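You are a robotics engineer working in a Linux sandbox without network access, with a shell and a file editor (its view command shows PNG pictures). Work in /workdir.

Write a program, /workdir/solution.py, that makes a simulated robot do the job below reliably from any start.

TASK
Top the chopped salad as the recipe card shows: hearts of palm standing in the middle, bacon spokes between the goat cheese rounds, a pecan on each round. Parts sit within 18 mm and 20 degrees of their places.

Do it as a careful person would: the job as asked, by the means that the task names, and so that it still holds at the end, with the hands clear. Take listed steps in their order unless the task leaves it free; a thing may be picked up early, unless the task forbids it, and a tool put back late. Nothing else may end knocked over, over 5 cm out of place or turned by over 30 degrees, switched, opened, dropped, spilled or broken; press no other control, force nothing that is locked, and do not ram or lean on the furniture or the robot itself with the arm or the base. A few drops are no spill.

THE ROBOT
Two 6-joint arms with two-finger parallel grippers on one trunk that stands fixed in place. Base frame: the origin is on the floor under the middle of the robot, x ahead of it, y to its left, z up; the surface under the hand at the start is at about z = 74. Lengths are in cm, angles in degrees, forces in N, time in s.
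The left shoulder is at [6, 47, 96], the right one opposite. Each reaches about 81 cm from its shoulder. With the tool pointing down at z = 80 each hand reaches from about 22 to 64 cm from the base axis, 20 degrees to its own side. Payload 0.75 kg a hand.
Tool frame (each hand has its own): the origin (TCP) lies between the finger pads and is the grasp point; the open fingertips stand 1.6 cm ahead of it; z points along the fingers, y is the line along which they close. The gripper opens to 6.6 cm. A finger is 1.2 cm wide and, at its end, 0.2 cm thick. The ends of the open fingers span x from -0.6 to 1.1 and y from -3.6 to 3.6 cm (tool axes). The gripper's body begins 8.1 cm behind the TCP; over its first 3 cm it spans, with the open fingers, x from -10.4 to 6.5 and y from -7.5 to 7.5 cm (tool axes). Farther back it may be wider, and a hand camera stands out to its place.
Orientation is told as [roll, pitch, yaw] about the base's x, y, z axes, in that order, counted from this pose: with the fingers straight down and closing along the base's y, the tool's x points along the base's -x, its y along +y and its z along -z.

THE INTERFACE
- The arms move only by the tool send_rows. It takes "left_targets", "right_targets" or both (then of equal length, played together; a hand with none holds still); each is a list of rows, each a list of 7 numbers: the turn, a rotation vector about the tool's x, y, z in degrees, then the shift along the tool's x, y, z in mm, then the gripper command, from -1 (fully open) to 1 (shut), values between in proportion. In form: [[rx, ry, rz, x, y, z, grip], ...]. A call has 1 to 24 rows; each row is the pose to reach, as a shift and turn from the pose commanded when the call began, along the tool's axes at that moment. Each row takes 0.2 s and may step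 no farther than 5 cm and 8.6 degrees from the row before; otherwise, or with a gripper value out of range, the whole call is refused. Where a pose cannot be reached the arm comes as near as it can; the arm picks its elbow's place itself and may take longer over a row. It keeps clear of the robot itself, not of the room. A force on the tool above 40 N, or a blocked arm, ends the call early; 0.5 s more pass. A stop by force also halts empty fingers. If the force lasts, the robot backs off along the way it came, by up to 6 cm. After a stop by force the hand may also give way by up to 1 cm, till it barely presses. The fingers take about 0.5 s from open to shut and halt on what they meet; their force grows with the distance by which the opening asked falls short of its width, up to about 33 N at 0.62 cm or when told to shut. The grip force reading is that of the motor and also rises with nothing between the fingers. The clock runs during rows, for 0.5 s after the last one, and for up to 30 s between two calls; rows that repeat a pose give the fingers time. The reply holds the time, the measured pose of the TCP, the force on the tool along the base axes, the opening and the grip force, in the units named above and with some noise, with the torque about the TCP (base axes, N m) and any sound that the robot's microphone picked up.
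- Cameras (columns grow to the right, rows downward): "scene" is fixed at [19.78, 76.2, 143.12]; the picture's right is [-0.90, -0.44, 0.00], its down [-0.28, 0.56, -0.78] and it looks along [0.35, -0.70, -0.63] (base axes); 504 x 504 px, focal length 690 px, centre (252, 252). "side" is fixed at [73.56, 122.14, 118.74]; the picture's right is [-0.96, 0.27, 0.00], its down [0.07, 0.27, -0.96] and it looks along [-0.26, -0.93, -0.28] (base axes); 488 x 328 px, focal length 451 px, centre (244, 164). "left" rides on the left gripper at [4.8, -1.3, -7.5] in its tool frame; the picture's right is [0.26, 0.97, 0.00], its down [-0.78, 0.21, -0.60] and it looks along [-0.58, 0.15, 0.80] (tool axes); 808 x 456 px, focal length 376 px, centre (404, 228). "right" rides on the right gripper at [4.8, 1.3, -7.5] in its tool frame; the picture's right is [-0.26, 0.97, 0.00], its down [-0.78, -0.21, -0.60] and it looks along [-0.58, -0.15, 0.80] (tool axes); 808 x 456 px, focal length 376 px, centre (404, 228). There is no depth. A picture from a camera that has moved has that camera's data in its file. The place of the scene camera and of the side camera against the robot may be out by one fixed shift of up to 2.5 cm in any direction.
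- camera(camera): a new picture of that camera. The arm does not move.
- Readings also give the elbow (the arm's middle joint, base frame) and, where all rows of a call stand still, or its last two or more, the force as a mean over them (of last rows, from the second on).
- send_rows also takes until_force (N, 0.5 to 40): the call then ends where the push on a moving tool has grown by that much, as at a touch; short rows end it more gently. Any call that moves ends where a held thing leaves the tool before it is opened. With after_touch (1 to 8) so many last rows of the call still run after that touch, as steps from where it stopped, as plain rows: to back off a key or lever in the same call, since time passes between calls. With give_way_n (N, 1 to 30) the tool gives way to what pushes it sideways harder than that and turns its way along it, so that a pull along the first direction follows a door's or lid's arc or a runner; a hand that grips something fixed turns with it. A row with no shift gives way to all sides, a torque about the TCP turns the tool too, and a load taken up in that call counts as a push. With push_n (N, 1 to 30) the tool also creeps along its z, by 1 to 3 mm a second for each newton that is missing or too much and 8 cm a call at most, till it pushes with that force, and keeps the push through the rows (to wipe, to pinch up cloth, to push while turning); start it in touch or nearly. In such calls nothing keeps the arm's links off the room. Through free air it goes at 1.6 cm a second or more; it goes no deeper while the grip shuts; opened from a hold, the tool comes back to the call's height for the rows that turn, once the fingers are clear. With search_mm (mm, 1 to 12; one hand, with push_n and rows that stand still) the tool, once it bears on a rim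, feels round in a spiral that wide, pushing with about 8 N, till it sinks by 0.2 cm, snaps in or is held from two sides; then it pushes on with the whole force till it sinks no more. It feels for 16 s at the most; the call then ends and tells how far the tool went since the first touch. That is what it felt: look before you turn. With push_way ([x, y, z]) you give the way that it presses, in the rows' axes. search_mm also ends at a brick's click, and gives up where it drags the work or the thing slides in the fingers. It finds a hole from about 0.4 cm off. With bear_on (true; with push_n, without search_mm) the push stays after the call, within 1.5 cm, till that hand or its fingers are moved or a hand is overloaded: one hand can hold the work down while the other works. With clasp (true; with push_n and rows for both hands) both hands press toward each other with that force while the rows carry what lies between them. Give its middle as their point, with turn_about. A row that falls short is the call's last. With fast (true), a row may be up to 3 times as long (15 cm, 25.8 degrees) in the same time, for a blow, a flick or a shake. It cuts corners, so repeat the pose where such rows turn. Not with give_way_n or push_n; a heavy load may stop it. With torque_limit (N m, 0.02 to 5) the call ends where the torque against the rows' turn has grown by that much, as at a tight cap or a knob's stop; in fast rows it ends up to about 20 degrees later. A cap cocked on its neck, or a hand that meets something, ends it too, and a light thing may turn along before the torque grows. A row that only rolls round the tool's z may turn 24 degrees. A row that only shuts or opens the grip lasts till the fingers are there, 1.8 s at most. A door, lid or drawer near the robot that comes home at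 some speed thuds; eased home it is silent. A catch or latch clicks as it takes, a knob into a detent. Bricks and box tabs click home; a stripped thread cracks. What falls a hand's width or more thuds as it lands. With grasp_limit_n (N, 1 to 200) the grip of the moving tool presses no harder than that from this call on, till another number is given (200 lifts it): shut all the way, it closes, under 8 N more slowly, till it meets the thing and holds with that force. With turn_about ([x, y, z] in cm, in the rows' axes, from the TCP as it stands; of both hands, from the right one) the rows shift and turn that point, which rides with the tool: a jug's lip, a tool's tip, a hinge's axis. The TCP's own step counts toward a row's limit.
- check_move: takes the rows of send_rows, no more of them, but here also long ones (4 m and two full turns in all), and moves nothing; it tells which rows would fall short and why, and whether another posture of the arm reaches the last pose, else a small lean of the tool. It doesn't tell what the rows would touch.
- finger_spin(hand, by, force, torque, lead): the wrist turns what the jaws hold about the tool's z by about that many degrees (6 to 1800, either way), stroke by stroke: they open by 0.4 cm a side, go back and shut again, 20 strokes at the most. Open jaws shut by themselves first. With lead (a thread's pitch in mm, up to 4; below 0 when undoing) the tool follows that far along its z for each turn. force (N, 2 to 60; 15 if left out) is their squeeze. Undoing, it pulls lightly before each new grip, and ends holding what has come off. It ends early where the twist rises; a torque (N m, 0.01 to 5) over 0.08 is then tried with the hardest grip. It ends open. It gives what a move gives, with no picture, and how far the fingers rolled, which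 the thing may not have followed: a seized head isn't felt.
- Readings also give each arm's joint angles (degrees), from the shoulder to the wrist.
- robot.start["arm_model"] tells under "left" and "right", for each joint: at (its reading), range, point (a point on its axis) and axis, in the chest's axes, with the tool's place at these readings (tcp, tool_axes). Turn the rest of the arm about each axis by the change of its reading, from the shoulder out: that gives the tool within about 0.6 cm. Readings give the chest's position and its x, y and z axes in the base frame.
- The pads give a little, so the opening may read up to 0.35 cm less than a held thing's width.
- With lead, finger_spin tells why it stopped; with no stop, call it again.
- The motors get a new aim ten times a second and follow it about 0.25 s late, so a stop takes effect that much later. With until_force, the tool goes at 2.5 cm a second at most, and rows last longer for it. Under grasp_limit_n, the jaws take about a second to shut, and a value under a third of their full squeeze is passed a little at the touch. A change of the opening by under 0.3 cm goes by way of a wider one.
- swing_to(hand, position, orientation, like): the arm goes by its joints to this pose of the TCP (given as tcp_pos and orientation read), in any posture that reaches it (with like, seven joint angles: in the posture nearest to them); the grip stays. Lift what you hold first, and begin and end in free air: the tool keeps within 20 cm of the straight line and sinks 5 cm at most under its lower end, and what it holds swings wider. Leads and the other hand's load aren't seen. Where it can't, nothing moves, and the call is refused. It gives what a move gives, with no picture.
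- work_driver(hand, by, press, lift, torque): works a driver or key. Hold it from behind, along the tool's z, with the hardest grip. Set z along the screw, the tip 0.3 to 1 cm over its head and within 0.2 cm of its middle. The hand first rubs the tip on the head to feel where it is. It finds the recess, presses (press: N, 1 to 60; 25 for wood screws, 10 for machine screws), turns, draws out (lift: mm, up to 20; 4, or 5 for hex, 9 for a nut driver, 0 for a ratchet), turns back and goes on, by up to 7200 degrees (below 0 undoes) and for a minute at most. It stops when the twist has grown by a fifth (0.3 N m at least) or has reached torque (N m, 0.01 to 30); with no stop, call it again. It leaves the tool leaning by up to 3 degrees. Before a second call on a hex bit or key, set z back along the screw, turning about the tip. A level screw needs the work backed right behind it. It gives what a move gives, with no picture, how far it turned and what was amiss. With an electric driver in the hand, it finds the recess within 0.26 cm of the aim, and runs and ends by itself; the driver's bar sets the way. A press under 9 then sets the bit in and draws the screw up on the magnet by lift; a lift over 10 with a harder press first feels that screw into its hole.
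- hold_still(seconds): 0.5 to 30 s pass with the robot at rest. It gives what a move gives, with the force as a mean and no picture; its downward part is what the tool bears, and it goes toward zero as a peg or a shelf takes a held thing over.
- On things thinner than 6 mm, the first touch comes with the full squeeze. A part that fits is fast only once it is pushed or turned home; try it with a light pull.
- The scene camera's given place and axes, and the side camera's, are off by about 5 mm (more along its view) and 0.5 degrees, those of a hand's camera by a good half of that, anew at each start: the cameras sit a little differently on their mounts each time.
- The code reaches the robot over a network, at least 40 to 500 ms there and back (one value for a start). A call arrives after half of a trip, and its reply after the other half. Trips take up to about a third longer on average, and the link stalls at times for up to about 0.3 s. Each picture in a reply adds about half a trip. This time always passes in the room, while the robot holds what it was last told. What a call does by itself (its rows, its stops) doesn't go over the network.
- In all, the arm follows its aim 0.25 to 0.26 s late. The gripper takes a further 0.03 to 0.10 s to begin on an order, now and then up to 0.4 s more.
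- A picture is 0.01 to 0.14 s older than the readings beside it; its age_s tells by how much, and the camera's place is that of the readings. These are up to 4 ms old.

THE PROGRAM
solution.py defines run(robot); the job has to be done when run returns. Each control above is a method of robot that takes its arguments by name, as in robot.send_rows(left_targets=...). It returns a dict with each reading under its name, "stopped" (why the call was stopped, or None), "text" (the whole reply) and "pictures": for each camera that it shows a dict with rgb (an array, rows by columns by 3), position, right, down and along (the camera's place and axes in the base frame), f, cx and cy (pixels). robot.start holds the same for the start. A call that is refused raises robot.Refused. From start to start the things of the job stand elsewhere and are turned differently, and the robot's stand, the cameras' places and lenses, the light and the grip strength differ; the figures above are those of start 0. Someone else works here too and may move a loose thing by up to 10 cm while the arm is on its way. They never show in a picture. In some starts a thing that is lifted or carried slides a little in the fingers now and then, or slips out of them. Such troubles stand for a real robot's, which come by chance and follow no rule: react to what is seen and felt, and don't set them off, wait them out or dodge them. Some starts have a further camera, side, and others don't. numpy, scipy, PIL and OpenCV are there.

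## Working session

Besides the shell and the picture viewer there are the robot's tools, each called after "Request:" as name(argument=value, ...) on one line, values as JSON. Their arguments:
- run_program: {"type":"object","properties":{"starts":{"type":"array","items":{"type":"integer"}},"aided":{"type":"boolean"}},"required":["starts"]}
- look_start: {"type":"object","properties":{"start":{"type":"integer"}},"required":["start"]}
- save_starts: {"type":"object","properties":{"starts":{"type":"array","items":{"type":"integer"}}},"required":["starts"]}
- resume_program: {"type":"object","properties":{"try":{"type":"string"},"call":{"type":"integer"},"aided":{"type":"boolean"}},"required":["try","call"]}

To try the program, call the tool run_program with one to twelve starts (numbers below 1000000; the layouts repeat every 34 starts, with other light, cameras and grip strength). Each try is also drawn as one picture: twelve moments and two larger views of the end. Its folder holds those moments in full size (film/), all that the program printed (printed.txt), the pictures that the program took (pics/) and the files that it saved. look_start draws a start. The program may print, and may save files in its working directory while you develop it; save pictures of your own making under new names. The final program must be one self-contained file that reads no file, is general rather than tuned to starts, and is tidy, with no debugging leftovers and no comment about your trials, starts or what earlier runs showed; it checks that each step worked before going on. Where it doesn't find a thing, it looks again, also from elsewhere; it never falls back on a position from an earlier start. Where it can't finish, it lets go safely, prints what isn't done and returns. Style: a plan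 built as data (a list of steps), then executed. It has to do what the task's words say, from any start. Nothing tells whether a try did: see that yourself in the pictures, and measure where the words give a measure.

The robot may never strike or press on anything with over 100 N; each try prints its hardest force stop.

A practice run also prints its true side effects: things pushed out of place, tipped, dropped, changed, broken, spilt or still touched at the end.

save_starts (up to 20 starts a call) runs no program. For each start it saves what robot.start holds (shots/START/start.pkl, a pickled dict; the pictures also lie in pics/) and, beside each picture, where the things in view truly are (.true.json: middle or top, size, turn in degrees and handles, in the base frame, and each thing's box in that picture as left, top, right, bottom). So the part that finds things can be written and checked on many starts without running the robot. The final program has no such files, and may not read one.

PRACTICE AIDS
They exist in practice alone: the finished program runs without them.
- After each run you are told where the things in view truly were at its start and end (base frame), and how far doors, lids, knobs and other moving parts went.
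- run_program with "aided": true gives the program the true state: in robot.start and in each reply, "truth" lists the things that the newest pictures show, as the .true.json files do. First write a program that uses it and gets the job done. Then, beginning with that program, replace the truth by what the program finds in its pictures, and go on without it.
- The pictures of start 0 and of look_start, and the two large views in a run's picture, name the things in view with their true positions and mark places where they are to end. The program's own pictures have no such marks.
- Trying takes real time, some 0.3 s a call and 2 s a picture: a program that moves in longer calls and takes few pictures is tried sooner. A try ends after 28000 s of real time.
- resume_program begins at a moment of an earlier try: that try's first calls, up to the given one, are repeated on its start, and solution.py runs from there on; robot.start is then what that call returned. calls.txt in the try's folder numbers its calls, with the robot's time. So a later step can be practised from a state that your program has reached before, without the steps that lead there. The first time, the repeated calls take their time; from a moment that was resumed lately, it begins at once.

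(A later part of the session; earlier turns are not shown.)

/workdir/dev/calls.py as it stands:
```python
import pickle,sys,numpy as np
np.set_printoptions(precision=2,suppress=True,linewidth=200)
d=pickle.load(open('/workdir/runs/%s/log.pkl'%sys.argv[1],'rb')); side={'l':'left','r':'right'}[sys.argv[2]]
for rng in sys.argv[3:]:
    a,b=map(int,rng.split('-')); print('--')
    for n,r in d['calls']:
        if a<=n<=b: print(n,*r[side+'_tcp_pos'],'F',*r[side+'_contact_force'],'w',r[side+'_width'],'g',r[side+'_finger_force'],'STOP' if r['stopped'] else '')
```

```bash
cd /workdir/dev; cat > b8.py <<'E'
# board movement over time, from the truth
import pickle,sys,numpy as np
for name in sys.argv[1:]:
    d=pickle.load(open('/workdir/runs/%s/log.pkl'%name,'rb')); last={}; out=[]
    for v in d['views']:
        for t in v['truth'] or []:
            if t['size'][0]>7:
                c=np.array(t['centre']); k=t['name']
                if k in last and np.linalg.norm(c-last[k][0])>0.25: out.append('%s %d-%d %s'%(k[:5],last[k][1],v['call'],np.round(c-last[k][0],1)[:2]))
                last[k]=(c,v['call'])
    print(name,out)
E
python3 b8.py 014_start{12,8,5,1,56,65}; python3 calls.py 014_start56 r 413-421 449-456
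```

```text
014_start12 ['white 339-346 [0.3 0. ]']
014_start8 ['white 308-317 [-0.3  0. ]']
014_start5 ['white 394-403 [0.7 0.3]', 'white 412-422 [0.6 0.4]']
014_start1 ['white 482-491 [0.5 0.3]']
014_start56 ['white 181-191 [0.3 0.1]', 'white 407-419 [ 0.7 -0.7]', 'white 432-441 [1.  0.1]', 'white 447-455 [0.8 0. ]', 'white 483-490 [ 0.6 -0.1]']
014_start65 ['white 216-225 [-0.6  0.5]', 'white 409-417 [ 0.3 -0.1]']
--
413 51.6 -28.97 76.83 F 4.8 8.3 5.3 w 3.89 g 0.3 
414 51.64 -29.01 76.82 F 3.5 8.1 7.4 w 3.91 g 0.1 
415 51.67 -29.44 76.8 F 2.4 5.7 3.8 w 2.19 g 1.4 
416 51.67 -30.59 80.08 F 6.5 3.8 -3.7 w 1.99 g 10.1 
417 65.71 -11.7 88.58 F -7.6 -5.6 1.3 w 1.99 g 10.1 
418 67.32 -9.4 88.61 F -6.7 -5.7 2.0 w 1.99 g 9.7 
420 67.25 -9.06 83.06 F -5.6 -5.7 2.6 w 1.99 g 9.9 
421 67.12 -8.96 81.44 F -2.8 -2.4 2.1 w 1.99 g 10.0 
--
449 53.09 -39.01 76.94 F 1.0 0.9 2.3 w 5.37 g 0.1 
450 53.15 -39.19 76.69 F -2.1 2.0 8.7 w 5.41 g 1.1 
451 53.05 -39.35 76.61 F -1.8 2.1 9.4 w 3.51 g 2.3 
452 52.69 -39.75 79.74 F 5.6 2.1 -3.3 w 3.44 g 9.8 
453 56.86 -7.19 88.2 F -5.6 -4.7 0.1 w 3.44 g 9.6 
454 57.56 -3.3 88.34 F -7.5 -7.4 -0.4 w 3.44 g 9.3 
456 57.55 -3.25 83.34 F 0.9 -0.4 1.1 w 3.44 g 10.1 
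```

```bash
cd /workdir && ls && wc -l src/*.py dev/*.py && cat build.sh && cat src/10_arm.py
```

```text
build.sh
cache
dev
pics
runs
shots
solution.py
src
src_013
start0
   270 src/10_arm.py
   220 src/20_view.py
   398 src/30_find.py
   175 src/40_plan.py
   312 src/50_job.py
     4 dev/a1.py
    15 dev/a2.py
    11 dev/a3.py
    18 dev/a4.py
     9 dev/a5.py
    20 dev/a6.py
    14 dev/a7.py
     8 dev/a8.py
    12 dev/b1.py
    16 dev/b2.py
    13 dev/b3.py
     7 dev/b4.py
    16 dev/b5.py
    16 dev/b6.py
    17 dev/b7.py
    11 dev/b8.py
    61 dev/ba.py
    30 dev/ba2.py
    28 dev/base.py
    16 dev/big.py
     7 dev/calls.py
     6 dev/card.py
    10 dev/card2.py
    36 dev/card3.py
    29 dev/collect.py
    18 dev/crops.py
    10 dev/ex.py
    25 dev/fing.py
    41 dev/kin0.py
    52 dev/load.py
     8 dev/m2.py
    11 dev/mont.py
    24 dev/mount.py
    44 dev/p1.py
    20 dev/p2.py
    21 dev/pnp.py
  1315 dev/solution_010.py
    23 dev/surv.py
     7 dev/sv.py
    25 dev/t1.py
    19 dev/t2.py
    27 dev/t3.py
    21 dev/t4.py
    14 dev/tab.py
    12 dev/top.py
    18 dev/tr.py
    67 dev/trace.py
    87 dev/v1.py
    40 dev/v2.py
  3754 total
#!/bin/bash
cd /workdir
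python3 - "$@" <<'P'
import glob,sys
s='\n\n'.join(open(f).read().strip('\n')+'\n' for f in sorted(glob.glob('src/*.py')))
if 'dev' in sys.argv: s+=open('dev/trace.py').read()
open('solution.py','w').write(s); compile(s,'solution.py','exec'); print(len(s.splitlines()),'lines')
P
"""Top the chopped salad as the recipe card shows.

Both hand cameras survey the table.  The same pictures calibrate the arms against the
marble's veins and locate the plate and the parts.  The recipe is a list of steps; each is
carried out by planned picks and places, and is checked in new pictures.
Lengths are in cm, angles in degrees, all in the base frame unless told otherwise.
"""
from copy import copy
from dataclasses import dataclass
from itertools import combinations, islice, product

import cv2
import numpy as np
from numpy.linalg import norm
from scipy.optimize import least_squares, linear_sum_assignment
from scipy.spatial.transform import Rotation

# ---------------------------------------------------------------- geometry

TABLE = 74.0
UP = np.array([0.0, 0.0, 1.0])
DOWN = np.diag([-1.0, 1.0, -1.0])      # tool axes with the fingers straight down
TIP = np.array([0.38, 0.0, 1.6])       # the point between the fingertips, tool frame
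TIP_CORNER = np.array([0.87, 3.35, 1.6])
FULL_OPENING = 6.6
TOUCH, JAM, SQUEEZE = 7.5, 18.0, 12.0  # forces in N
STIFFNESS = 30.0                       # N for each cm by which the aim lies beyond an obstacle
TRUNK = 16.0                           # the wrist has to stay ahead of this x


def unit(v):
    return v / np.maximum(norm(v, axis=-1, keepdims=True), 1e-9)


def wrap(angle, period=360.0):
    return (angle + period / 2) % period - period / 2


def heading(angle):
    a = np.radians(angle)
    return np.stack([np.cos(a), np.sin(a), 0 * a], axis=-1)


def bearing(v):
    return np.degrees(np.arctan2(v[..., 1], v[..., 0]))


def angle_between(a, b):
    return np.degrees(np.arccos(np.clip((unit(a) * unit(b)).sum(-1), -1, 1)))


def turn(rotvec):
    v = np.asarray(rotvec, float)
    return Rotation.from_rotvec(v.reshape(-1, 3), degrees=True).as_matrix().reshape(*v.shape, 3)


def rotvec_of(axes):
    return Rotation.from_matrix(axes).as_rotvec(degrees=True)


def apply(axes, v):
    return (axes @ np.asarray(v, float)[..., None])[..., 0]


def swing(a, b):
    """The shortest turn that takes direction a to direction b."""
    return turn(unit(np.cross(a, b)) * angle_between(a, b)[..., None])


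def unlikeness(axes, others):
    """About the square of the angle between two sets of axes, in radians."""
    return 3 - (axes * others).sum(axis=(-2, -1))


def tool_axes(yaw, pitch=0.0, roll=0.0):
    """Tool axes whose closing line lies across yaw and is inclined by roll."""
    angles = np.stack(np.broadcast_arrays(yaw, roll, pitch), axis=-1)
    axes = Rotation.from_euler("ZXY", angles.reshape(-1, 3), degrees=True).as_matrix()
    return axes.reshape(*angles.shape, 3) @ DOWN


def leaning_axes(lean, yaw):
    """Tool axes turned by yaw, then leant so that the fingers point along lean."""
    return turn([lean[1], -lean[0], 0]) @ turn(UP * yaw) @ DOWN


# ---------------------------------------------------------------- arms

class Trouble(Exception):
    """Something that keeps a step from being finished."""


class Slip(Exception):
    """A held part has left the fingers."""


class Arm:
    """One arm.  Poses are true poses of the point between the fingertips and the tool's axes."""

    def __init__(self, robot, side):
        self.robot, self.side, self.reply = robot, side, robot.start
        self.sign = 1 if side == "left" else -1
        model, chest = robot.start["arm_model"][side], np.array(robot.start["chest position"])
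        points, tcp = np.array(model["point"]) + chest, np.array(model["tcp"]) + chest
        self.shoulder = points[1]
        self.upper, self.fore = norm(points[3] - points[1]), norm(points[5] - points[3])
        self.hand = norm(tcp - points[5])
        self.lowest = np.arcsin((points[3] - points[1])[2] / self.upper) - np.radians(model["range"][1][1] - model["at"][1])
        axes, picture = Rotation.from_matrix(np.transpose(model["tool_axes"])).as_matrix(), robot.start["pictures"][side]
        self.mount_place = axes.T @ (picture["position"] - tcp)
        self.mount_axes = axes.T @ camera_axes(picture)
        self.errors = np.zeros(12)         # six joint offsets, the camera's turn and its shift
        self.marble = np.array([5.2, 0.11, 0.07], np.float32)
        self.aim = (tcp, DOWN)             # the commanded TCP pose, as the motors count it
        self.opening = FULL_OPENING
        self.load = 0.0                    # the width of the part in the fingers
        self.setbacks = []                 # poses at which a pick or a release went wrong

    def linkage(self, tcp, axes):
        """Axis and pivot of each of the six joints at a TCP pose."""
        wrist = tcp - self.hand * axes[..., 2]
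        span = norm(wrist - self.shoulder, axis=-1, keepdims=True)
        out = (wrist - self.shoulder) / span
        across = unit(np.cross(UP, out))
        along = (self.upper ** 2 - self.fore ** 2 + span ** 2) / (2 * span)
        elbow = self.shoulder + along * out + np.sqrt(np.maximum(self.upper ** 2 - along ** 2, 0)) * np.cross(out, across)
        forearm = unit(wrist - elbow)
        hinge = unit(np.cross(forearm, axes[..., 2]))
        return [(UP, self.shoulder), (across, self.shoulder), (across, elbow),
                (forearm, wrist), (hinge, wrist), (axes[..., 2], wrist)]

    def with_offsets(self, tcp, axes, offsets):
        for (axis, pivot), offset in zip(self.linkage(tcp, axes)[::-1], offsets[::-1]):
            change = turn(axis * offset)
            tcp, axes = pivot + apply(change, tcp - pivot), change @ axes
        return tcp, axes

    def true_camera(self, tcp, axes, errors):
        tcp, axes = self.with_offsets(tcp, axes, errors[:6])
        return tcp + apply(axes, self.mount_place + errors[9:]), axes @ turn(errors[6:9]) @ self.mount_axes

    def leeway(self, wrist):
        """How much farther the wrist could stretch, given how low the upper arm can go."""
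        level, height = norm((wrist - self.shoulder)[..., :2], axis=-1), (wrist - self.shoulder)[..., 2]
        slope = np.maximum(np.arctan2(height, level), self.lowest)
        return self.fore - 0.6 - np.hypot(level - self.upper * np.cos(slope), height - self.upper * np.sin(slope))

    def slack(self, tip, axes):
        """The wrist's leeway at a pose; negative where the pose is out of bounds."""
        tcp = tip - apply(axes, TIP)
        _, (across, _), _, (forearm, wrist), (hinge, _), _ = self.linkage(tcp, axes)
        bend = angle_between(forearm, axes[..., 2])
        fit = (angle_between(hinge, axes[..., 1]) < 163) & (angle_between(hinge, across) < 75)
        fit &= (bend > 15) & (bend < 118) & (norm((wrist - self.shoulder)[..., :2], axis=-1) > 17) & (wrist[..., 0] > TRUNK)
        return np.where(fit, self.leeway(wrist), -99.0)

    def reading(self):
        angles = Rotation.from_euler("xyz", self.reply[self.side + "_orientation"], degrees=True)
        return np.array(self.reply[self.side + "_tcp_pos"], float), angles.as_matrix() @ DOWN

    def true_pose(self, tcp, axes):
        tcp, axes = self.with_offsets(tcp, axes, self.errors[:6])
        return tcp + axes @ TIP, axes

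    @property
    def pose(self):
        return self.true_pose(*self.reading())

    @property
    def aimed(self):
        return self.true_pose(*self.aim)

    @property
    def width(self):
        return self.reply[self.side + "_width"]

    @property
    def support(self):
        return self.reply[self.side + "_contact_force"][2]

    def coordinates(self, tip, axes):
        """Place, lean and yaw, the yaw counted so that paths avoid the wrist's end stops."""
        lean = swing(-UP, axes[:, 2])
        tilt = rotvec_of(lean)
        outward = bearing(tip - (self.hand + TIP[2]) * axes[:, 2] - self.shoulder)
        return np.r_[tip, -tilt[1], tilt[0], outward + wrap(bearing(-(lean.T @ axes)[:, 0]) - outward)]

    def motor_pose(self, coordinates):
        """The TCP pose to command, leant outward as far as the arm's length calls for."""
        tip, lean, yaw = coordinates[:3], coordinates[3:5].copy(), coordinates[5]
        for _ in range(40):
            axes = leaning_axes(lean, yaw)
            wrist = tip - axes @ TIP - self.hand * axes[:, 2]
            excess = -self.leeway(wrist) - 0.3
            if excess < 0.01:
                break
            lean += unit((wrist - self.shoulder)[:2]) * min(2.5 * excess, 4.0)
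        return self.with_offsets(tip - axes @ TIP, axes, -self.errors[:6])

    def path(self, poses, step):
        """Motor poses through the given poses, close enough together to serve as rows."""
        rows, here = [self.aim], self.coordinates(*self.aimed)
        for pose in poses:
            there = self.coordinates(*pose)
            change = there - here
            count = int(max(norm(change[:3]) / step, (norm(change[3:5]) + abs(change[5])) / 7.5)) + 1
            for count in range(count, count + 30):
                leg = [self.motor_pose(here + change * (i + 1) / count) for i in range(count)]
                if all(norm(b[0] - a[0]) < 4.8 and norm(rotvec_of(a[1].T @ b[1])) < 8.3
                       for a, b in zip([rows[-1]] + leg, leg)):
                    break
            rows, here = rows + leg, there
        return rows[1:]

    def send(self, poses, openings, **options):
        """Play motor poses as rows.  Returns False if the robot did not play them to the end."""
        for first in range(0, len(poses), 20):
            chunk, (tcp, axes) = poses[first:first + 20], self.aim
            rows = [[*rotvec_of(axes.T @ a), *(axes.T @ (p - tcp) * 10), 1 - 2 * opening / FULL_OPENING]
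                    for (p, a), opening in zip(chunk, openings[first:])]
            self.reply = self.robot.send_rows(**{self.side + "_targets": np.array(rows).tolist()}, **options)
            self.opening = openings[first + len(chunk) - 1]
            played = not self.reply["stopped"] and norm(self.reading()[0] - chunk[-1][0]) < 3
            self.aim = chunk[-1] if played else self.reading()
            if self.width < self.load - 0.5 and not self.take_hold():
                raise Slip
            if not played:
                return False
        return True

    def move(self, *poses, opening=None, step=3.5, hold=1, **options):
        rows = self.path(poses, step)
        rows += [rows[-1]] * hold
        opening = self.opening if opening is None else float(np.clip(opening, 0, FULL_OPENING))
        return self.send(rows, [opening] * len(rows), **options)

    def ease_to(self, tip, axes, back, opening=None):
        """Come to a pose from tip + back, making up for how the soft joints trail their aim.

        The last part of the way is felt, and it ends where the hand comes to bear on something.
        """
        self.move((self.aimed[0] + tip + back - self.pose[0], axes), opening=opening, step=2.0)
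        stops = 0
        for stage in [unit(back) * 0.7] + [0.0] * 5:
            if norm(tip - self.pose[0]) < 0.15 or self.support > TOUCH or stops > 1:
                break
            played = self.move((self.aimed[0] + tip + stage - self.pose[0], axes), step=0.5, until_force=JAM)
            stops = 0 if played else stops + 1

    def rise(self, height):
        """Go straight up.  On any other line the soft joints would first slide the hand sideways."""
        tip, axes = self.aimed
        self.move((tip + height * UP, axes), step=1.2, hold=0)

    def grip(self, opening, **options):
        """Move the fingers, easing off whatever the hand bears on."""
        eased = (self.aim[0] + UP * max(self.support - TOUCH / 2, 0) / STIFFNESS, self.aim[1])
        self.load = 0.0
        self.send([eased] * 4, [opening] * 4, **options)

    def take_hold(self):
        """Shut the fingers.  Returns whether there is something between them."""
        self.grip(0.0, grasp_limit_n=SQUEEZE)
        self.load = self.width if self.width > 0.5 else 0.0
        return self.load > 0

    def look(self):
        return View(self, self.robot.camera(camera=self.side)["pictures"][self.side])
```

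```bash
cd /workdir && cat src/50_job.py
```

```text
# ---------------------------------------------------------------- the job

@dataclass
class Step:
    """A ring of parts on the salad, each pointing outward; angles count in the plate's frame."""
    kind: Kind
    radius: float
    angles: tuple
    base: Kind = None


PLAN = [Step(PALM, 2.1, (0, 120, 240)),
        Step(BACON, 6.7, (60, 180, 300)),
        Step(CHEESE, 6.7, (0, 120, 240)),
        Step(PECAN, 6.7, (0, 120, 240), base=CHEESE)]

NEAR_ENOUGH, STRAIGHT_ENOUGH = 1.1, 12.0    # well inside the 18 mm and 20 degrees allowed
TRAVEL_HEIGHT = 84.5
OVERLOOK = np.array([7.0, 0.0, -13.0])      # from this near a point, in tool axes, the camera sees all around it
MOVES_PER_STEP, SURVEYS = 24, 6


def sits_at(part, place):
    askew = wrap(bearing(part.axes[:, 0]) - bearing(place.axes[:, 0]), 360 if part.kind is BACON else 180)
    return (norm(part.centre - place.centre) < NEAR_ENOUGH and part.tilt < STRAIGHT_ENOUGH + 5
            and (part.kind.round or abs(askew) < STRAIGHT_ENOUGH))


class Cook:
    def __init__(self, robot):
        self.arms = [Arm(robot, side) for side in ("left", "right")]
        self.scene, self.surveys, self.calibrated = None, 0, False

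    # -- getting about

    def travel(self, arm, pose):
        """Go to a pose with the other arm out of the way, and with open fingers unless they hold a part."""
        for other in self.arms:
            if other is not arm and norm(other.aimed[0] - mirrored(other, REST)[0]) > 5:
                self.park(other)
        return self.go(arm, pose)

    def park(self, arm):
        if not self.go(arm, mirrored(arm, REST)):
            raise Trouble(f"the {arm.side} arm does not get out of the way")

    @staticmethod
    def go(arm, pose):
        """Go to a pose over the tops of all things.  Returns whether the hand got there."""
        for height in (TRAVEL_HEIGHT, TRAVEL_HEIGHT + 4):
            raised = [(np.r_[tip[:2], max(tip[2], height)], axes) for tip, axes in (arm.aimed, pose)]
            if arm.move(*raised, pose, opening=0.0 if arm.load else FULL_OPENING):
                return True
        return False

    # -- looking

    def look_around(self, point, arm=None, sides=3):
        """Views of a point from up to three sides, the handiest first."""
        arm = arm or min(self.arms, key=lambda arm: norm(point - arm.shoulder) + 0.1 * norm(point - arm.aimed[0]))
        outward, views = point - arm.shoulder, []
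        yaws = bearing(outward) + np.array([-115, 0, 115])
        for yaw in (yaws if arm.coordinates(*arm.aimed)[5] < yaws[1] else yaws[::-1])[:sides]:
            leans = [leaning_axes(unit(outward[:2]) * lean, yaw) for lean in range(0, 46, 3)]
            poses = [(np.clip(point + axes @ OVERLOOK, [26, -60, TRAVEL_HEIGHT], [68, 60, 110]), axes) for axes in leans]
            self.travel(arm, max(poses, key=lambda pose: min(arm.slack(*pose), 3)))
            views.append(arm.look())
        return views

    def study(self, part, views):
        seen = self.scene.fit(part.kind, part.centre, views)
        seen.studied = True
        return seen

    def adopt(self, candidates, looks):
        """Take clear candidates into the scene, and unclear ones if a close look bears them out."""
        for part in filter(self.scene.has_room, candidates):
            if not part.clear and not part.studied and looks > 0:
                part, looks = self.study(part, self.look_around(part.centre)), looks - 1
            if (part.clear or part.studied and part.merit > 0) and self.scene.has_room(part):
                self.scene.parts.append(part)

    def survey(self):
        """Look all over the table for what is missing.  Each further survey looks from other places."""
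        views = []
        while self.surveys < SURVEYS:
            shift, spin = heading(self.surveys * 130.0) * min(self.surveys, 1) * 3 * [0.5, 1, 0], self.surveys % 2 * 15
            self.surveys += 1
            for arm, (tip, lean, yaw) in product(self.arms, SURVEY):
                self.travel(arm, mirrored(arm, (tip + shift, lean, yaw - spin)))
                views.append(arm.look())
            if not self.calibrated:
                self.calibrated = calibrate(self.arms, views) < 0.15
                for arm in self.arms:
                    balance(arm, views)
            if self.calibrated and (not self.scene or self.scene.plate_has_moved(views)):
                plate = find_plate(views)
                self.scene = plate and Scene(*plate)
            if self.scene and self.find_parts(views):
                return
            views = views[-2 * len(SURVEY):]
        raise Trouble("not everything was found")

    def find_parts(self, views):
        """Add the missing parts to the scene.  Returns whether all are known then."""
        scene, again = self.scene, self.surveys > 1
        scene.boards = find_boards(views)
        if again:
            views = views + self.look_around(scene.middle)
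        for group in ((PALM, CHEESE), (BACON, PECAN)):
            kinds = list(filter(scene.lacks, group))
            places = [place for step in PLAN if again and step.kind in kinds for place in self.open_places(step)]
            self.adopt(scene.candidates(kinds, views, [scene.fit(place.kind, place.centre, views) for place in places]), looks=3)
        return not any(map(scene.lacks, KINDS))

    def find_again(self, part):
        """Look for a part where it was thought to be, then around there, then all over the table."""
        scene, views = self.scene, self.look_around(part.centre)
        scene.parts.remove(part)
        seen = self.study(part, views)
        self.adopt([seen] if seen.clear else scene.candidates([part.kind], views, [seen], (part.centre[:2], 14), tries=4), looks=1)
        if scene.lacks(part.kind):
            self.survey()

    def confirm(self, part, view):
        """The part as this view shows it, if that agrees with what is known of it; else None."""
        seen = refine(part, self.scene.unblocked([view], part.centre, part), [0.4, 0.4, 0.1, 0, 0, 5], 8)
        shift = seen.centre - part.centre
        unmoved = norm(shift) < 0.5 and (seen.clear or part.studied and seen.quality > 0.75 * part.kind.doubt)
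        if not unmoved and (seen.merit < 0 or seen.quality < self.scene.fit(part.kind, part.centre, [view], part).quality - 0.08):
            return None
        # In a slanting view, part of the shift is more likely an error in the camera's height.
        ray, weights = unit(seen.centre - view.place), np.array([1, 1, 2.5])
        seen.centre[:2] -= ray[:2] * (ray @ (weights * shift)) / (ray @ (weights * ray))
        return seen

    def review(self):
        """Look the plate over from three sides and take note of how each part on it sits."""
        scene, views = self.scene, self.look_around(self.scene.middle)
        if scene.plate_has_moved(views):
            return self.survey()
        for part in list(filter(scene.on_plate, scene.parts)):
            seen = scene.fit(part.kind, part.centre, views, part)
            if seen.merit > 0:
                part.becomes(seen)
            elif part in self.scene.parts:
                self.find_again(part)

    # -- handling

    def pick(self, carry):
        """Take the part up.  Returns whether that worked."""
        arm, part = carry.arm, carry.part
        relief = clearances(self.scene, part)
        grasp = hand_poses(arm, part, carry.hold, relief, True)
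        hover = (part.centre + grasp.axes[0] @ HOVER, grasp.axes[0])
        seen = self.travel(arm, hover) and self.confirm(part, arm.look())
        if seen:
            part.becomes(seen)
            grasp = hand_poses(arm, part, carry.hold, relief, True)
        tip, axes = carry.grasp = grasp.tips[0], grasp.axes[0]
        if not seen or not np.isfinite(grasp.costs[0]):
            return False
        if unlikeness(axes, hover[1]) > 0.12 and not self.go(arm, (part.centre + axes @ HOVER, axes)):
            return False
        low = tip - UP * (0.3 if part.kind.half[2] < 0.6 else 0.0)     # thin parts are taken right off the floor
        arm.ease_to(low, axes, axes[:, 2] * (part.hull[:, 2].max() + 0.9 - low[2]) / axes[2, 2], grasp.openings[0])
        if norm(tip - arm.pose[0]) < 0.4 + 0.4 * part.kind.half[2] and arm.take_hold() and abs(arm.width - carry.hold.widths[0]) < 0.6:
            return True
        self.withdraw(arm, max(grasp.openings[0], min(arm.load + 0.9, FULL_OPENING)))
        return False

    @staticmethod
    def withdraw(arm, opening):
        arm.grip(opening)
        arm.rise(6)

    @staticmethod
    def hold_seen(kind, hold, view):
        """How the part really lies between the fingers."""
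        axes = view.tool @ hold.axes[0].T
        part = refine(Part(kind, view.tip - axes @ hold.tips[0], axes), [view], [0.5, 0.12, 0.4, 0, 0, 3], 8, frame=view.tool)
        if part.merit < 0:
            return hold
        return Holds(((view.tip - part.centre) @ part.axes)[None], (part.axes.T @ view.tool)[None], np.array([view.width]))

    def place(self, carry):
        """Carry the held part to its goal and let go of it there.  Returns whether it is seen to sit there."""
        arm, part, goal, scene = carry.arm, carry.part, carry.goal, self.scene
        relief = clearances(scene, part)
        release = hand_poses(arm, goal, carry.hold, relief, False)
        arm.rise(4.5)
        arrived = self.go(arm, (np.r_[release.tips[0][:2], TRAVEL_HEIGHT], release.axes[0]))
        view = arm.look()
        hold = self.hold_seen(part.kind, carry.hold, view)
        moved = scene.on_plate(goal) and scene.plate_has_moved([view]) and scene.plate_has_moved(self.look_around(scene.middle, arm, 2))
        release = hand_poses(arm, goal, hold, relief, False)
        if moved or not arrived or not np.isfinite(release.costs[0]):
            arm.setbacks.append((release.tips[0], release.axes[0]))
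            goal, release = self.way_out(arm, part, hold, relief, moved)
        tip, axes = release.tips[0], release.axes[0]
        if norm((tip - arm.aimed[0])[:2]) > 2 or unlikeness(axes, arm.aimed[1]) > 0.07:
            if not self.go(arm, (np.r_[tip[:2], TRAVEL_HEIGHT], axes)):
                raise Trouble(f"the {arm.side} arm does not get to where the {part.kind.name} is to go")
        arm.ease_to(tip, axes, 2.5 * UP)
        self.withdraw(arm, release.openings[0])
        part.becomes(goal)
        if moved:
            self.survey()
            return True
        seen = self.confirm(part, *self.look_around(part.centre, arm, 1))
        if seen and sits_at(seen, goal):
            part.becomes(seen)
            return True
        arm.setbacks.append((tip, axes))
        return False

    def way_out(self, arm, part, hold, relief, back):
        """Somewhere else to set down a held part that can't go to its goal."""
        spots = [part.centre - UP * part.kind.depth(part.axes)] if back else resting_spots(self.scene, part)
        rests = [Part(part.kind, spot + UP * part.kind.depth(axes), axes) for spot in spots for axes in stances(part.kind, True)]
        options = [(rest, hand_poses(arm, rest, hold, relief, False)) for rest in rests + [copy(part)]]
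        rest, release = min(options, key=lambda option: option[1].costs[0])
        if not np.isfinite(release.costs[0]):
            raise Trouble(f"there is no way to set the {part.kind.name} down")
        return rest, release

    def bring(self, carry):
        """One pick and place.  Where any of it goes wrong, the part is looked for anew."""
        arm, part = carry.arm, carry.part
        try:
            if not self.pick(carry):
                arm.setbacks.append(carry.grasp)
            elif self.place(carry):
                return
        except Slip:
            arm.setbacks.append(carry.grasp)
            under = arm.pose[0] * [1, 1, 0]
            part.centre = under + UP * (self.scene.relief(part).at(under) + part.kind.half[2])
        self.find_again(part)

    def let_go(self):
        """Set down whatever is still held and take both hands away."""
        for arm in self.arms:
            if arm.load:
                (tip, axes), arm.load = arm.aimed, 0.0
                arm.move((np.r_[tip[:2], TABLE], axes), step=0.5, until_force=TOUCH)
                self.withdraw(arm, min(arm.width + 1.8, FULL_OPENING))
        for arm in self.arms:
            self.park(arm)

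    # -- the recipe

    def places(self, step):
        """The step's places, those first that are hardest to reach."""
        scene, places = self.scene, []
        for angle in step.angles:
            centre = scene.middle + scene.axes @ heading(angle) * step.radius + UP * step.kind.half[2]
            if step.base:
                base = min(scene.of(step.base), key=lambda part: norm(part.centre - centre), default=None)
                if base and norm((base.centre - centre)[:2]) < 2 * NEAR_ENOUGH:
                    centre[:2] = (centre[:2] + base.centre[:2]) / 2
                centre[2] += step.base.size[2]
            places.append(Part(step.kind, centre, scene.axes @ turn(UP * angle)))
        return sorted(places, key=lambda place: -min(norm(place.centre - arm.shoulder) for arm in self.arms))

    def open_places(self, step):
        return [place for place in self.places(step) if not any(sits_at(part, place) for part in self.scene.of(step.kind))]

    def serve(self, step):
        """Bring one loose part to an open place, or nearer to it."""
        scene = self.scene
        loose = [part for part in scene.of(step.kind) if not any(sits_at(part, place) for place in self.places(step))]
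        carry = next(filter(None, (plan_carry(self.arms, scene, loose, place) for place in self.open_places(step))), None)
        unsure = [part for part in ([carry.part] if carry else loose) if not part.studied and not (carry and scene.lies_plainly(part))]
        if unsure:
            self.find_again(unsure[0])
        elif carry:
            self.bring(carry)
        else:
            scene.parts = [part for part in scene.parts if part not in loose]
            self.survey()

    def complete(self, steps):
        """Work till a look over the plate shows all of these steps done."""
        reviewed = False
        for _ in range(MOVES_PER_STEP):
            step = next((step for step in steps if self.open_places(step)), None)
            if step:
                self.serve(step)
            elif reviewed:
                return
            else:
                self.review()
            reviewed = not step
        raise Trouble("the parts would not stay in their places")


def run(robot):
    cook = Cook(robot)
    try:
        cook.survey()
        for done in range(len(PLAN)):
            cook.complete(PLAN[:done + 1])
        print("The salad is topped.")
    except (Trouble, robot.Refused) as trouble:
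        missing = [(len(cook.open_places(step)) if cook.scene else EACH, step.kind.name) for step in PLAN]
        print(f"Not finished: {trouble}. Not in place:", ", ".join(f"{count} x {name}" for count, name in missing if count))
    try:
        cook.let_go()
    except (Trouble, robot.Refused) as trouble:
        print(f"The hands are not clear: {trouble}.")
```

```bash
cd /workdir && cat src/40_plan.py
```

```text
# ---------------------------------------------------------------- planning picks and places

PLINTH, CARD_FOOT, CARD_SLOPE = 19.0, 70.0, 0.4     # the free space ends at these x
HAND_OVER = np.array([33.0, 0.0, 0.0])              # both hands reach here with ease
HOP = 2.5                                           # the cost of setting a part down on its way
HOVER = np.array([2.0, 0.0, -6.5])                  # from this near a part, in tool axes, the camera has the last look at it
FLIP = turn([0, 180, 0])

# Points on a finger (y counts outward from its pad) and on the gripper's body, from the fingertips.
FINGER_POINTS = np.array([[x, y, -back] for back in (0, 0.6, 1.3, 2.2, 3.4, 5, 7)
                          for x in (-0.55 - 0.16 * back, 0.5 + 0.3 * back) for y in (0, 0.2 + 0.36 * back)])
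BODY_POINTS = np.array([[-2.3 + 8.5 * x, 7.5 * y, -9.2] for x, y in product(np.linspace(-1, 1, 8), repeat=2) if 1 in (abs(x), abs(y))])


@dataclass
class Holds:
    """Ways to hold a part: the fingertips' place and the tool's axes in its frame, and its width there."""
    tips: np.ndarray
    axes: np.ndarray
    widths: np.ndarray

    def __getitem__(self, index):
        return Holds(self.tips[[index]], self.axes[[index]], self.widths[[index]])


@dataclass
class Poses:
    """For each hold, the best pose of the hand, its opening and what it costs."""
    costs: np.ndarray
    tips: np.ndarray
    axes: np.ndarray
    openings: np.ndarray


def holds_of(kind):
    yaws = {BACON: (0, 180), PECAN: (0, 90)}.get(kind, (0,))
    pitches = np.arange(-90, 90, 7.5) if kind is PALM else np.arange(-45, 46, 7.5)
    yaw, pitch = np.array(list(product(yaws, pitches))).T
    axes = tool_axes(yaw, pitch)
    if kind is PALM:
        tips = 0.7 * axes[:, :, 2]
    else:       # the fingertips' lower corner lies under the part's middle, just clear of the floor
        tips = axes[:, :, 2] * [0.55, 0.55, 0] - UP * (kind.half[2] - 0.15 - 0.5 * abs(np.sin(np.radians(pitch))))[:, None]
    return Holds(tips, axes, np.where(yaw == 90, kind.size[0], kind.size[1]))


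def symmetries(kind):
    if kind.round:
        spins = turn(UP * np.arange(0, 360, 15.0)[:, None])
        return np.concatenate([spins, spins @ FLIP]) if kind is PALM else spins
    return turn(UP * np.array([[0], [180]] if kind is PECAN else [[0]]))


def liberties(kind, picking):
    """Turns (roll, pitch, yaw) by which the hand may miss a hold, the gaps beside the part, and their costs."""
    def steps(size, count):
        return size * np.arange(-count, count + 1)

    if picking:     # the closing fingers turn a long part into line with them
        turns = np.array(list(product(steps(8, 2), [0], steps(11, {BACON: 4, PECAN: 2}.get(kind, 0)))))
        costs = ((turns / [9, 1, 18 if kind is BACON else 13]) ** 2).sum(axis=1)
    else:           # a part that is let go of aslant settles on its base
        turns = np.array(list(product(steps(7, 5), steps(7, 3), steps(5, 0 if kind.round else 1))))
        turns = turns[norm(turns / [36 if kind is BACON else 26, 26, 26], axis=1) < 1]
        costs = ((turns / ([10, 10, 1] if kind is PALM else [15, 15, 7])) ** 2).sum(axis=1)
    return np.tile(turns, (2, 1)), np.repeat([0.9, 0.45], len(turns)), np.r_[costs, costs + 1.2]


def hand_poses(arm, part, holds, relief, picking):
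    """The best hand pose for each hold, to pick a part up or to let go of it where it is to lie."""
    kind, count = part.kind, len(holds.widths)
    turns, gaps, costs = liberties(kind, picking)
    level = turn(UP * (bearing(holds.axes[:, :, 1]) - 90)[:, None])
    misses = turn(turns @ level.transpose(0, 2, 1))
    alike = part.axes @ symmetries(kind)
    frames = (alike[None, :, None] @ misses[:, None]).reshape(count, -1, 3, 3)
    axes = frames @ holds.axes[:, None]
    tips = part.centre + apply(frames, holds.tips[:, None])
    askew = np.radians(abs(turns[:, 2])) * picking
    openings = np.tile(holds.widths[:, None] / np.cos(askew) + 1.6 * np.tan(askew) + 2 * gaps, len(alike))
    costs = np.tile(costs, len(alike)) + 3 * np.maximum(openings - FULL_OPENING, 0)

    lean, slack = angle_between(axes[..., 2], -UP), np.full(axes.shape[:2], -1.0)
    slack[lean < 56] = arm.slack(tips[lean < 56], axes[lean < 56])
    hover = tips + apply(axes, HOVER - [0, 0, arm.hand + TIP[2]])
    costs = costs + 0.5 * (lean / 40) ** 2 + 0.7 * ramp(slack, 2.5, 0) + ramp(slack, 1, 0) + 0.02 * unlikeness(axes, arm.aimed[1])
    for tip, failed in arm.setbacks:
        costs += 1.5 * np.exp(-(norm(tips - tip, axis=2) / 4) ** 2 - unlikeness(axes, failed) / 0.15)
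    costs = np.where((slack > 0) & (hover[..., 0] > TRUNK), costs, np.inf)
    rows, short = np.arange(count)[:, None], np.argsort(costs, axis=1)[:, :150]
    costs, tips, axes, frames, openings = (values[rows, short] for values in (costs, tips, axes, frames, openings.clip(0, FULL_OPENING)))

    finger = FINGER_POINTS + openings[..., None, None] * [0, 0.5, 0]
    closed = FINGER_POINTS[:4] + np.broadcast_to(holds.widths[:, None], costs.shape)[..., None, None] * [0, 0.5, 0]
    body = np.broadcast_to(BODY_POINTS, (*costs.shape, *BODY_POINTS.shape))
    points = np.concatenate([finger, finger * [1, -1, 1], closed, closed * [1, -1, 1], body], axis=2)
    points = tips[..., None, :] + points @ axes.swapaxes(2, 3)
    rise, safe_rise = (np.maximum((ground.at(points) + 0.12 - points[..., 2]).max(axis=2), 0) for ground in relief)
    if picking:
        limit, daring = 0.55 * kind.half[2] + 0.2, 2.5
    else:
        limit, daring, hull = 1.3, 1.0, part.centre + kind.hull[::2] @ frames.swapaxes(2, 3)
        rise = np.maximum(rise, (relief[0].at(hull) + 0.1 - hull[..., 2]).max(axis=2))
    toward_card = (points[..., 0] - CARD_SLOPE * (points[..., 2] - TABLE)).max(axis=2) - CARD_FOOT
    fits = (rise < daring * limit) & (points[..., 0].min(axis=2) > PLINTH) & (toward_card < max(part.centre[0] + 3.5 - CARD_FOOT, 2.5))
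    costs = np.where(fits, costs + 2.5 * (rise / limit) ** 2 + np.clip(safe_rise - rise, 0, 1.5) + 0.2 * np.maximum(toward_card, 0), np.inf)
    best = rows[:, 0], np.argmin(costs, axis=1)
    return Poses(costs[best], tips[best] + UP * np.minimum(rise[best], limit)[:, None], axes[best], openings[best])


def clearances(scene, *without):
    """The relief with the least margin that the hand needs, and with a comfortable one."""
    relief = scene.relief(*without)
    return relief.widened(0.2), relief.widened(0.8)


def resting_spots(scene, part):
    """Free level places for setting a part down: near the hand-over point and near to each arm."""
    relief, grid = scene.relief(part), flat_grid((42, 0), (17, 38), 1.0, 0.0).reshape(-1, 3)
    around = relief.at(grid[:, None] + np.concatenate([heading(np.arange(0, 360, 20.0)) * r for r in (0, 1.5, 3, 4.6)]))
    free, spots = np.ptp(around, axis=1) < 0.05, []
    free &= around[:, 0] < BOARD_TOP + 0.05
    for wish in HAND_OVER + [[0, 0, 0], [0, 9, 0], [0, -9, 0], [7, 26, 0], [7, -26, 0]]:
        if free.any():
            nearest = np.argmin(np.where(free, norm(grid - wish, axis=1), np.inf))
            spots.append(grid[nearest] + UP * around[nearest, 0])
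            free &= norm(grid - grid[nearest], axis=1) > 5
    return spots


def stances(kind, lying_too):
    """The ways in which a part can be set down."""
    if not kind.round:
        return [turn(UP * yaw) for yaw in range(0, 360 if kind is BACON else 180, 30)]
    return [np.eye(3)] + [turn(UP * yaw) @ turn([90, 0, 0]) for yaw in range(0, 180, 45) if lying_too and kind is PALM]


@dataclass
class Carry:
    """One pick and place."""
    cost: float
    arm: Arm
    part: Part
    hold: Holds
    goal: Part
    grasp: tuple = None     # the hand's pose at the pick, once that is settled


def plan_carry(arms, scene, parts, goal):
    """The first carry of the cheapest way to bring one of the parts to the goal, or None."""
    kind, holds = goal.kind, holds_of(goal.kind)
    reliefs = {part: clearances(scene, part) for part in parts}

    def costs(part, relief, picking):
        return np.array([hand_poses(arm, part, holds, relief, picking).costs for arm in arms])

    def carry(part, target, table, extra):
        arm, hold = np.unravel_index(np.argmin(table), table.shape)
        return Carry(table.min() + extra + 0.01 * norm(part.centre - target.centre), arms[arm], part, holds[hold], target)

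    picks = {part: costs(part, reliefs[part], True) for part in parts}
    places = {part: costs(goal, reliefs[part], False) for part in parts}
    options = [carry(part, goal, picks[part] + places[part], 0) for part in parts]
    if min(option.cost for option in options) > HOP + 0.5:
        part = min(parts, key=lambda part: picks[part].min() + min(places[part].min(), 9))
        for spot, axes in product(resting_spots(scene, part), stances(kind, part.tilt > 45)):
            rest = Part(kind, spot + UP * kind.depth(axes), axes)
            onward = (costs(rest, reliefs[part], True) + places[part]).min()
            if rest.tilt > 45:
                onward = min(onward, 3 * HOP + 0.1 * norm((spot - HAND_OVER)[:2]))
            promising = picks[part].min() + onward + HOP < min(option.cost for option in options)
            if promising and (norm(rest.centre - part.centre) > 1 or norm(rest.axes - part.axes) > 0.3):
                options.append(carry(part, rest, picks[part] + costs(rest, reliefs[part], False), onward + HOP))
    best = min(options, key=lambda option: option.cost)
    return best if np.isfinite(best.cost) else None
```

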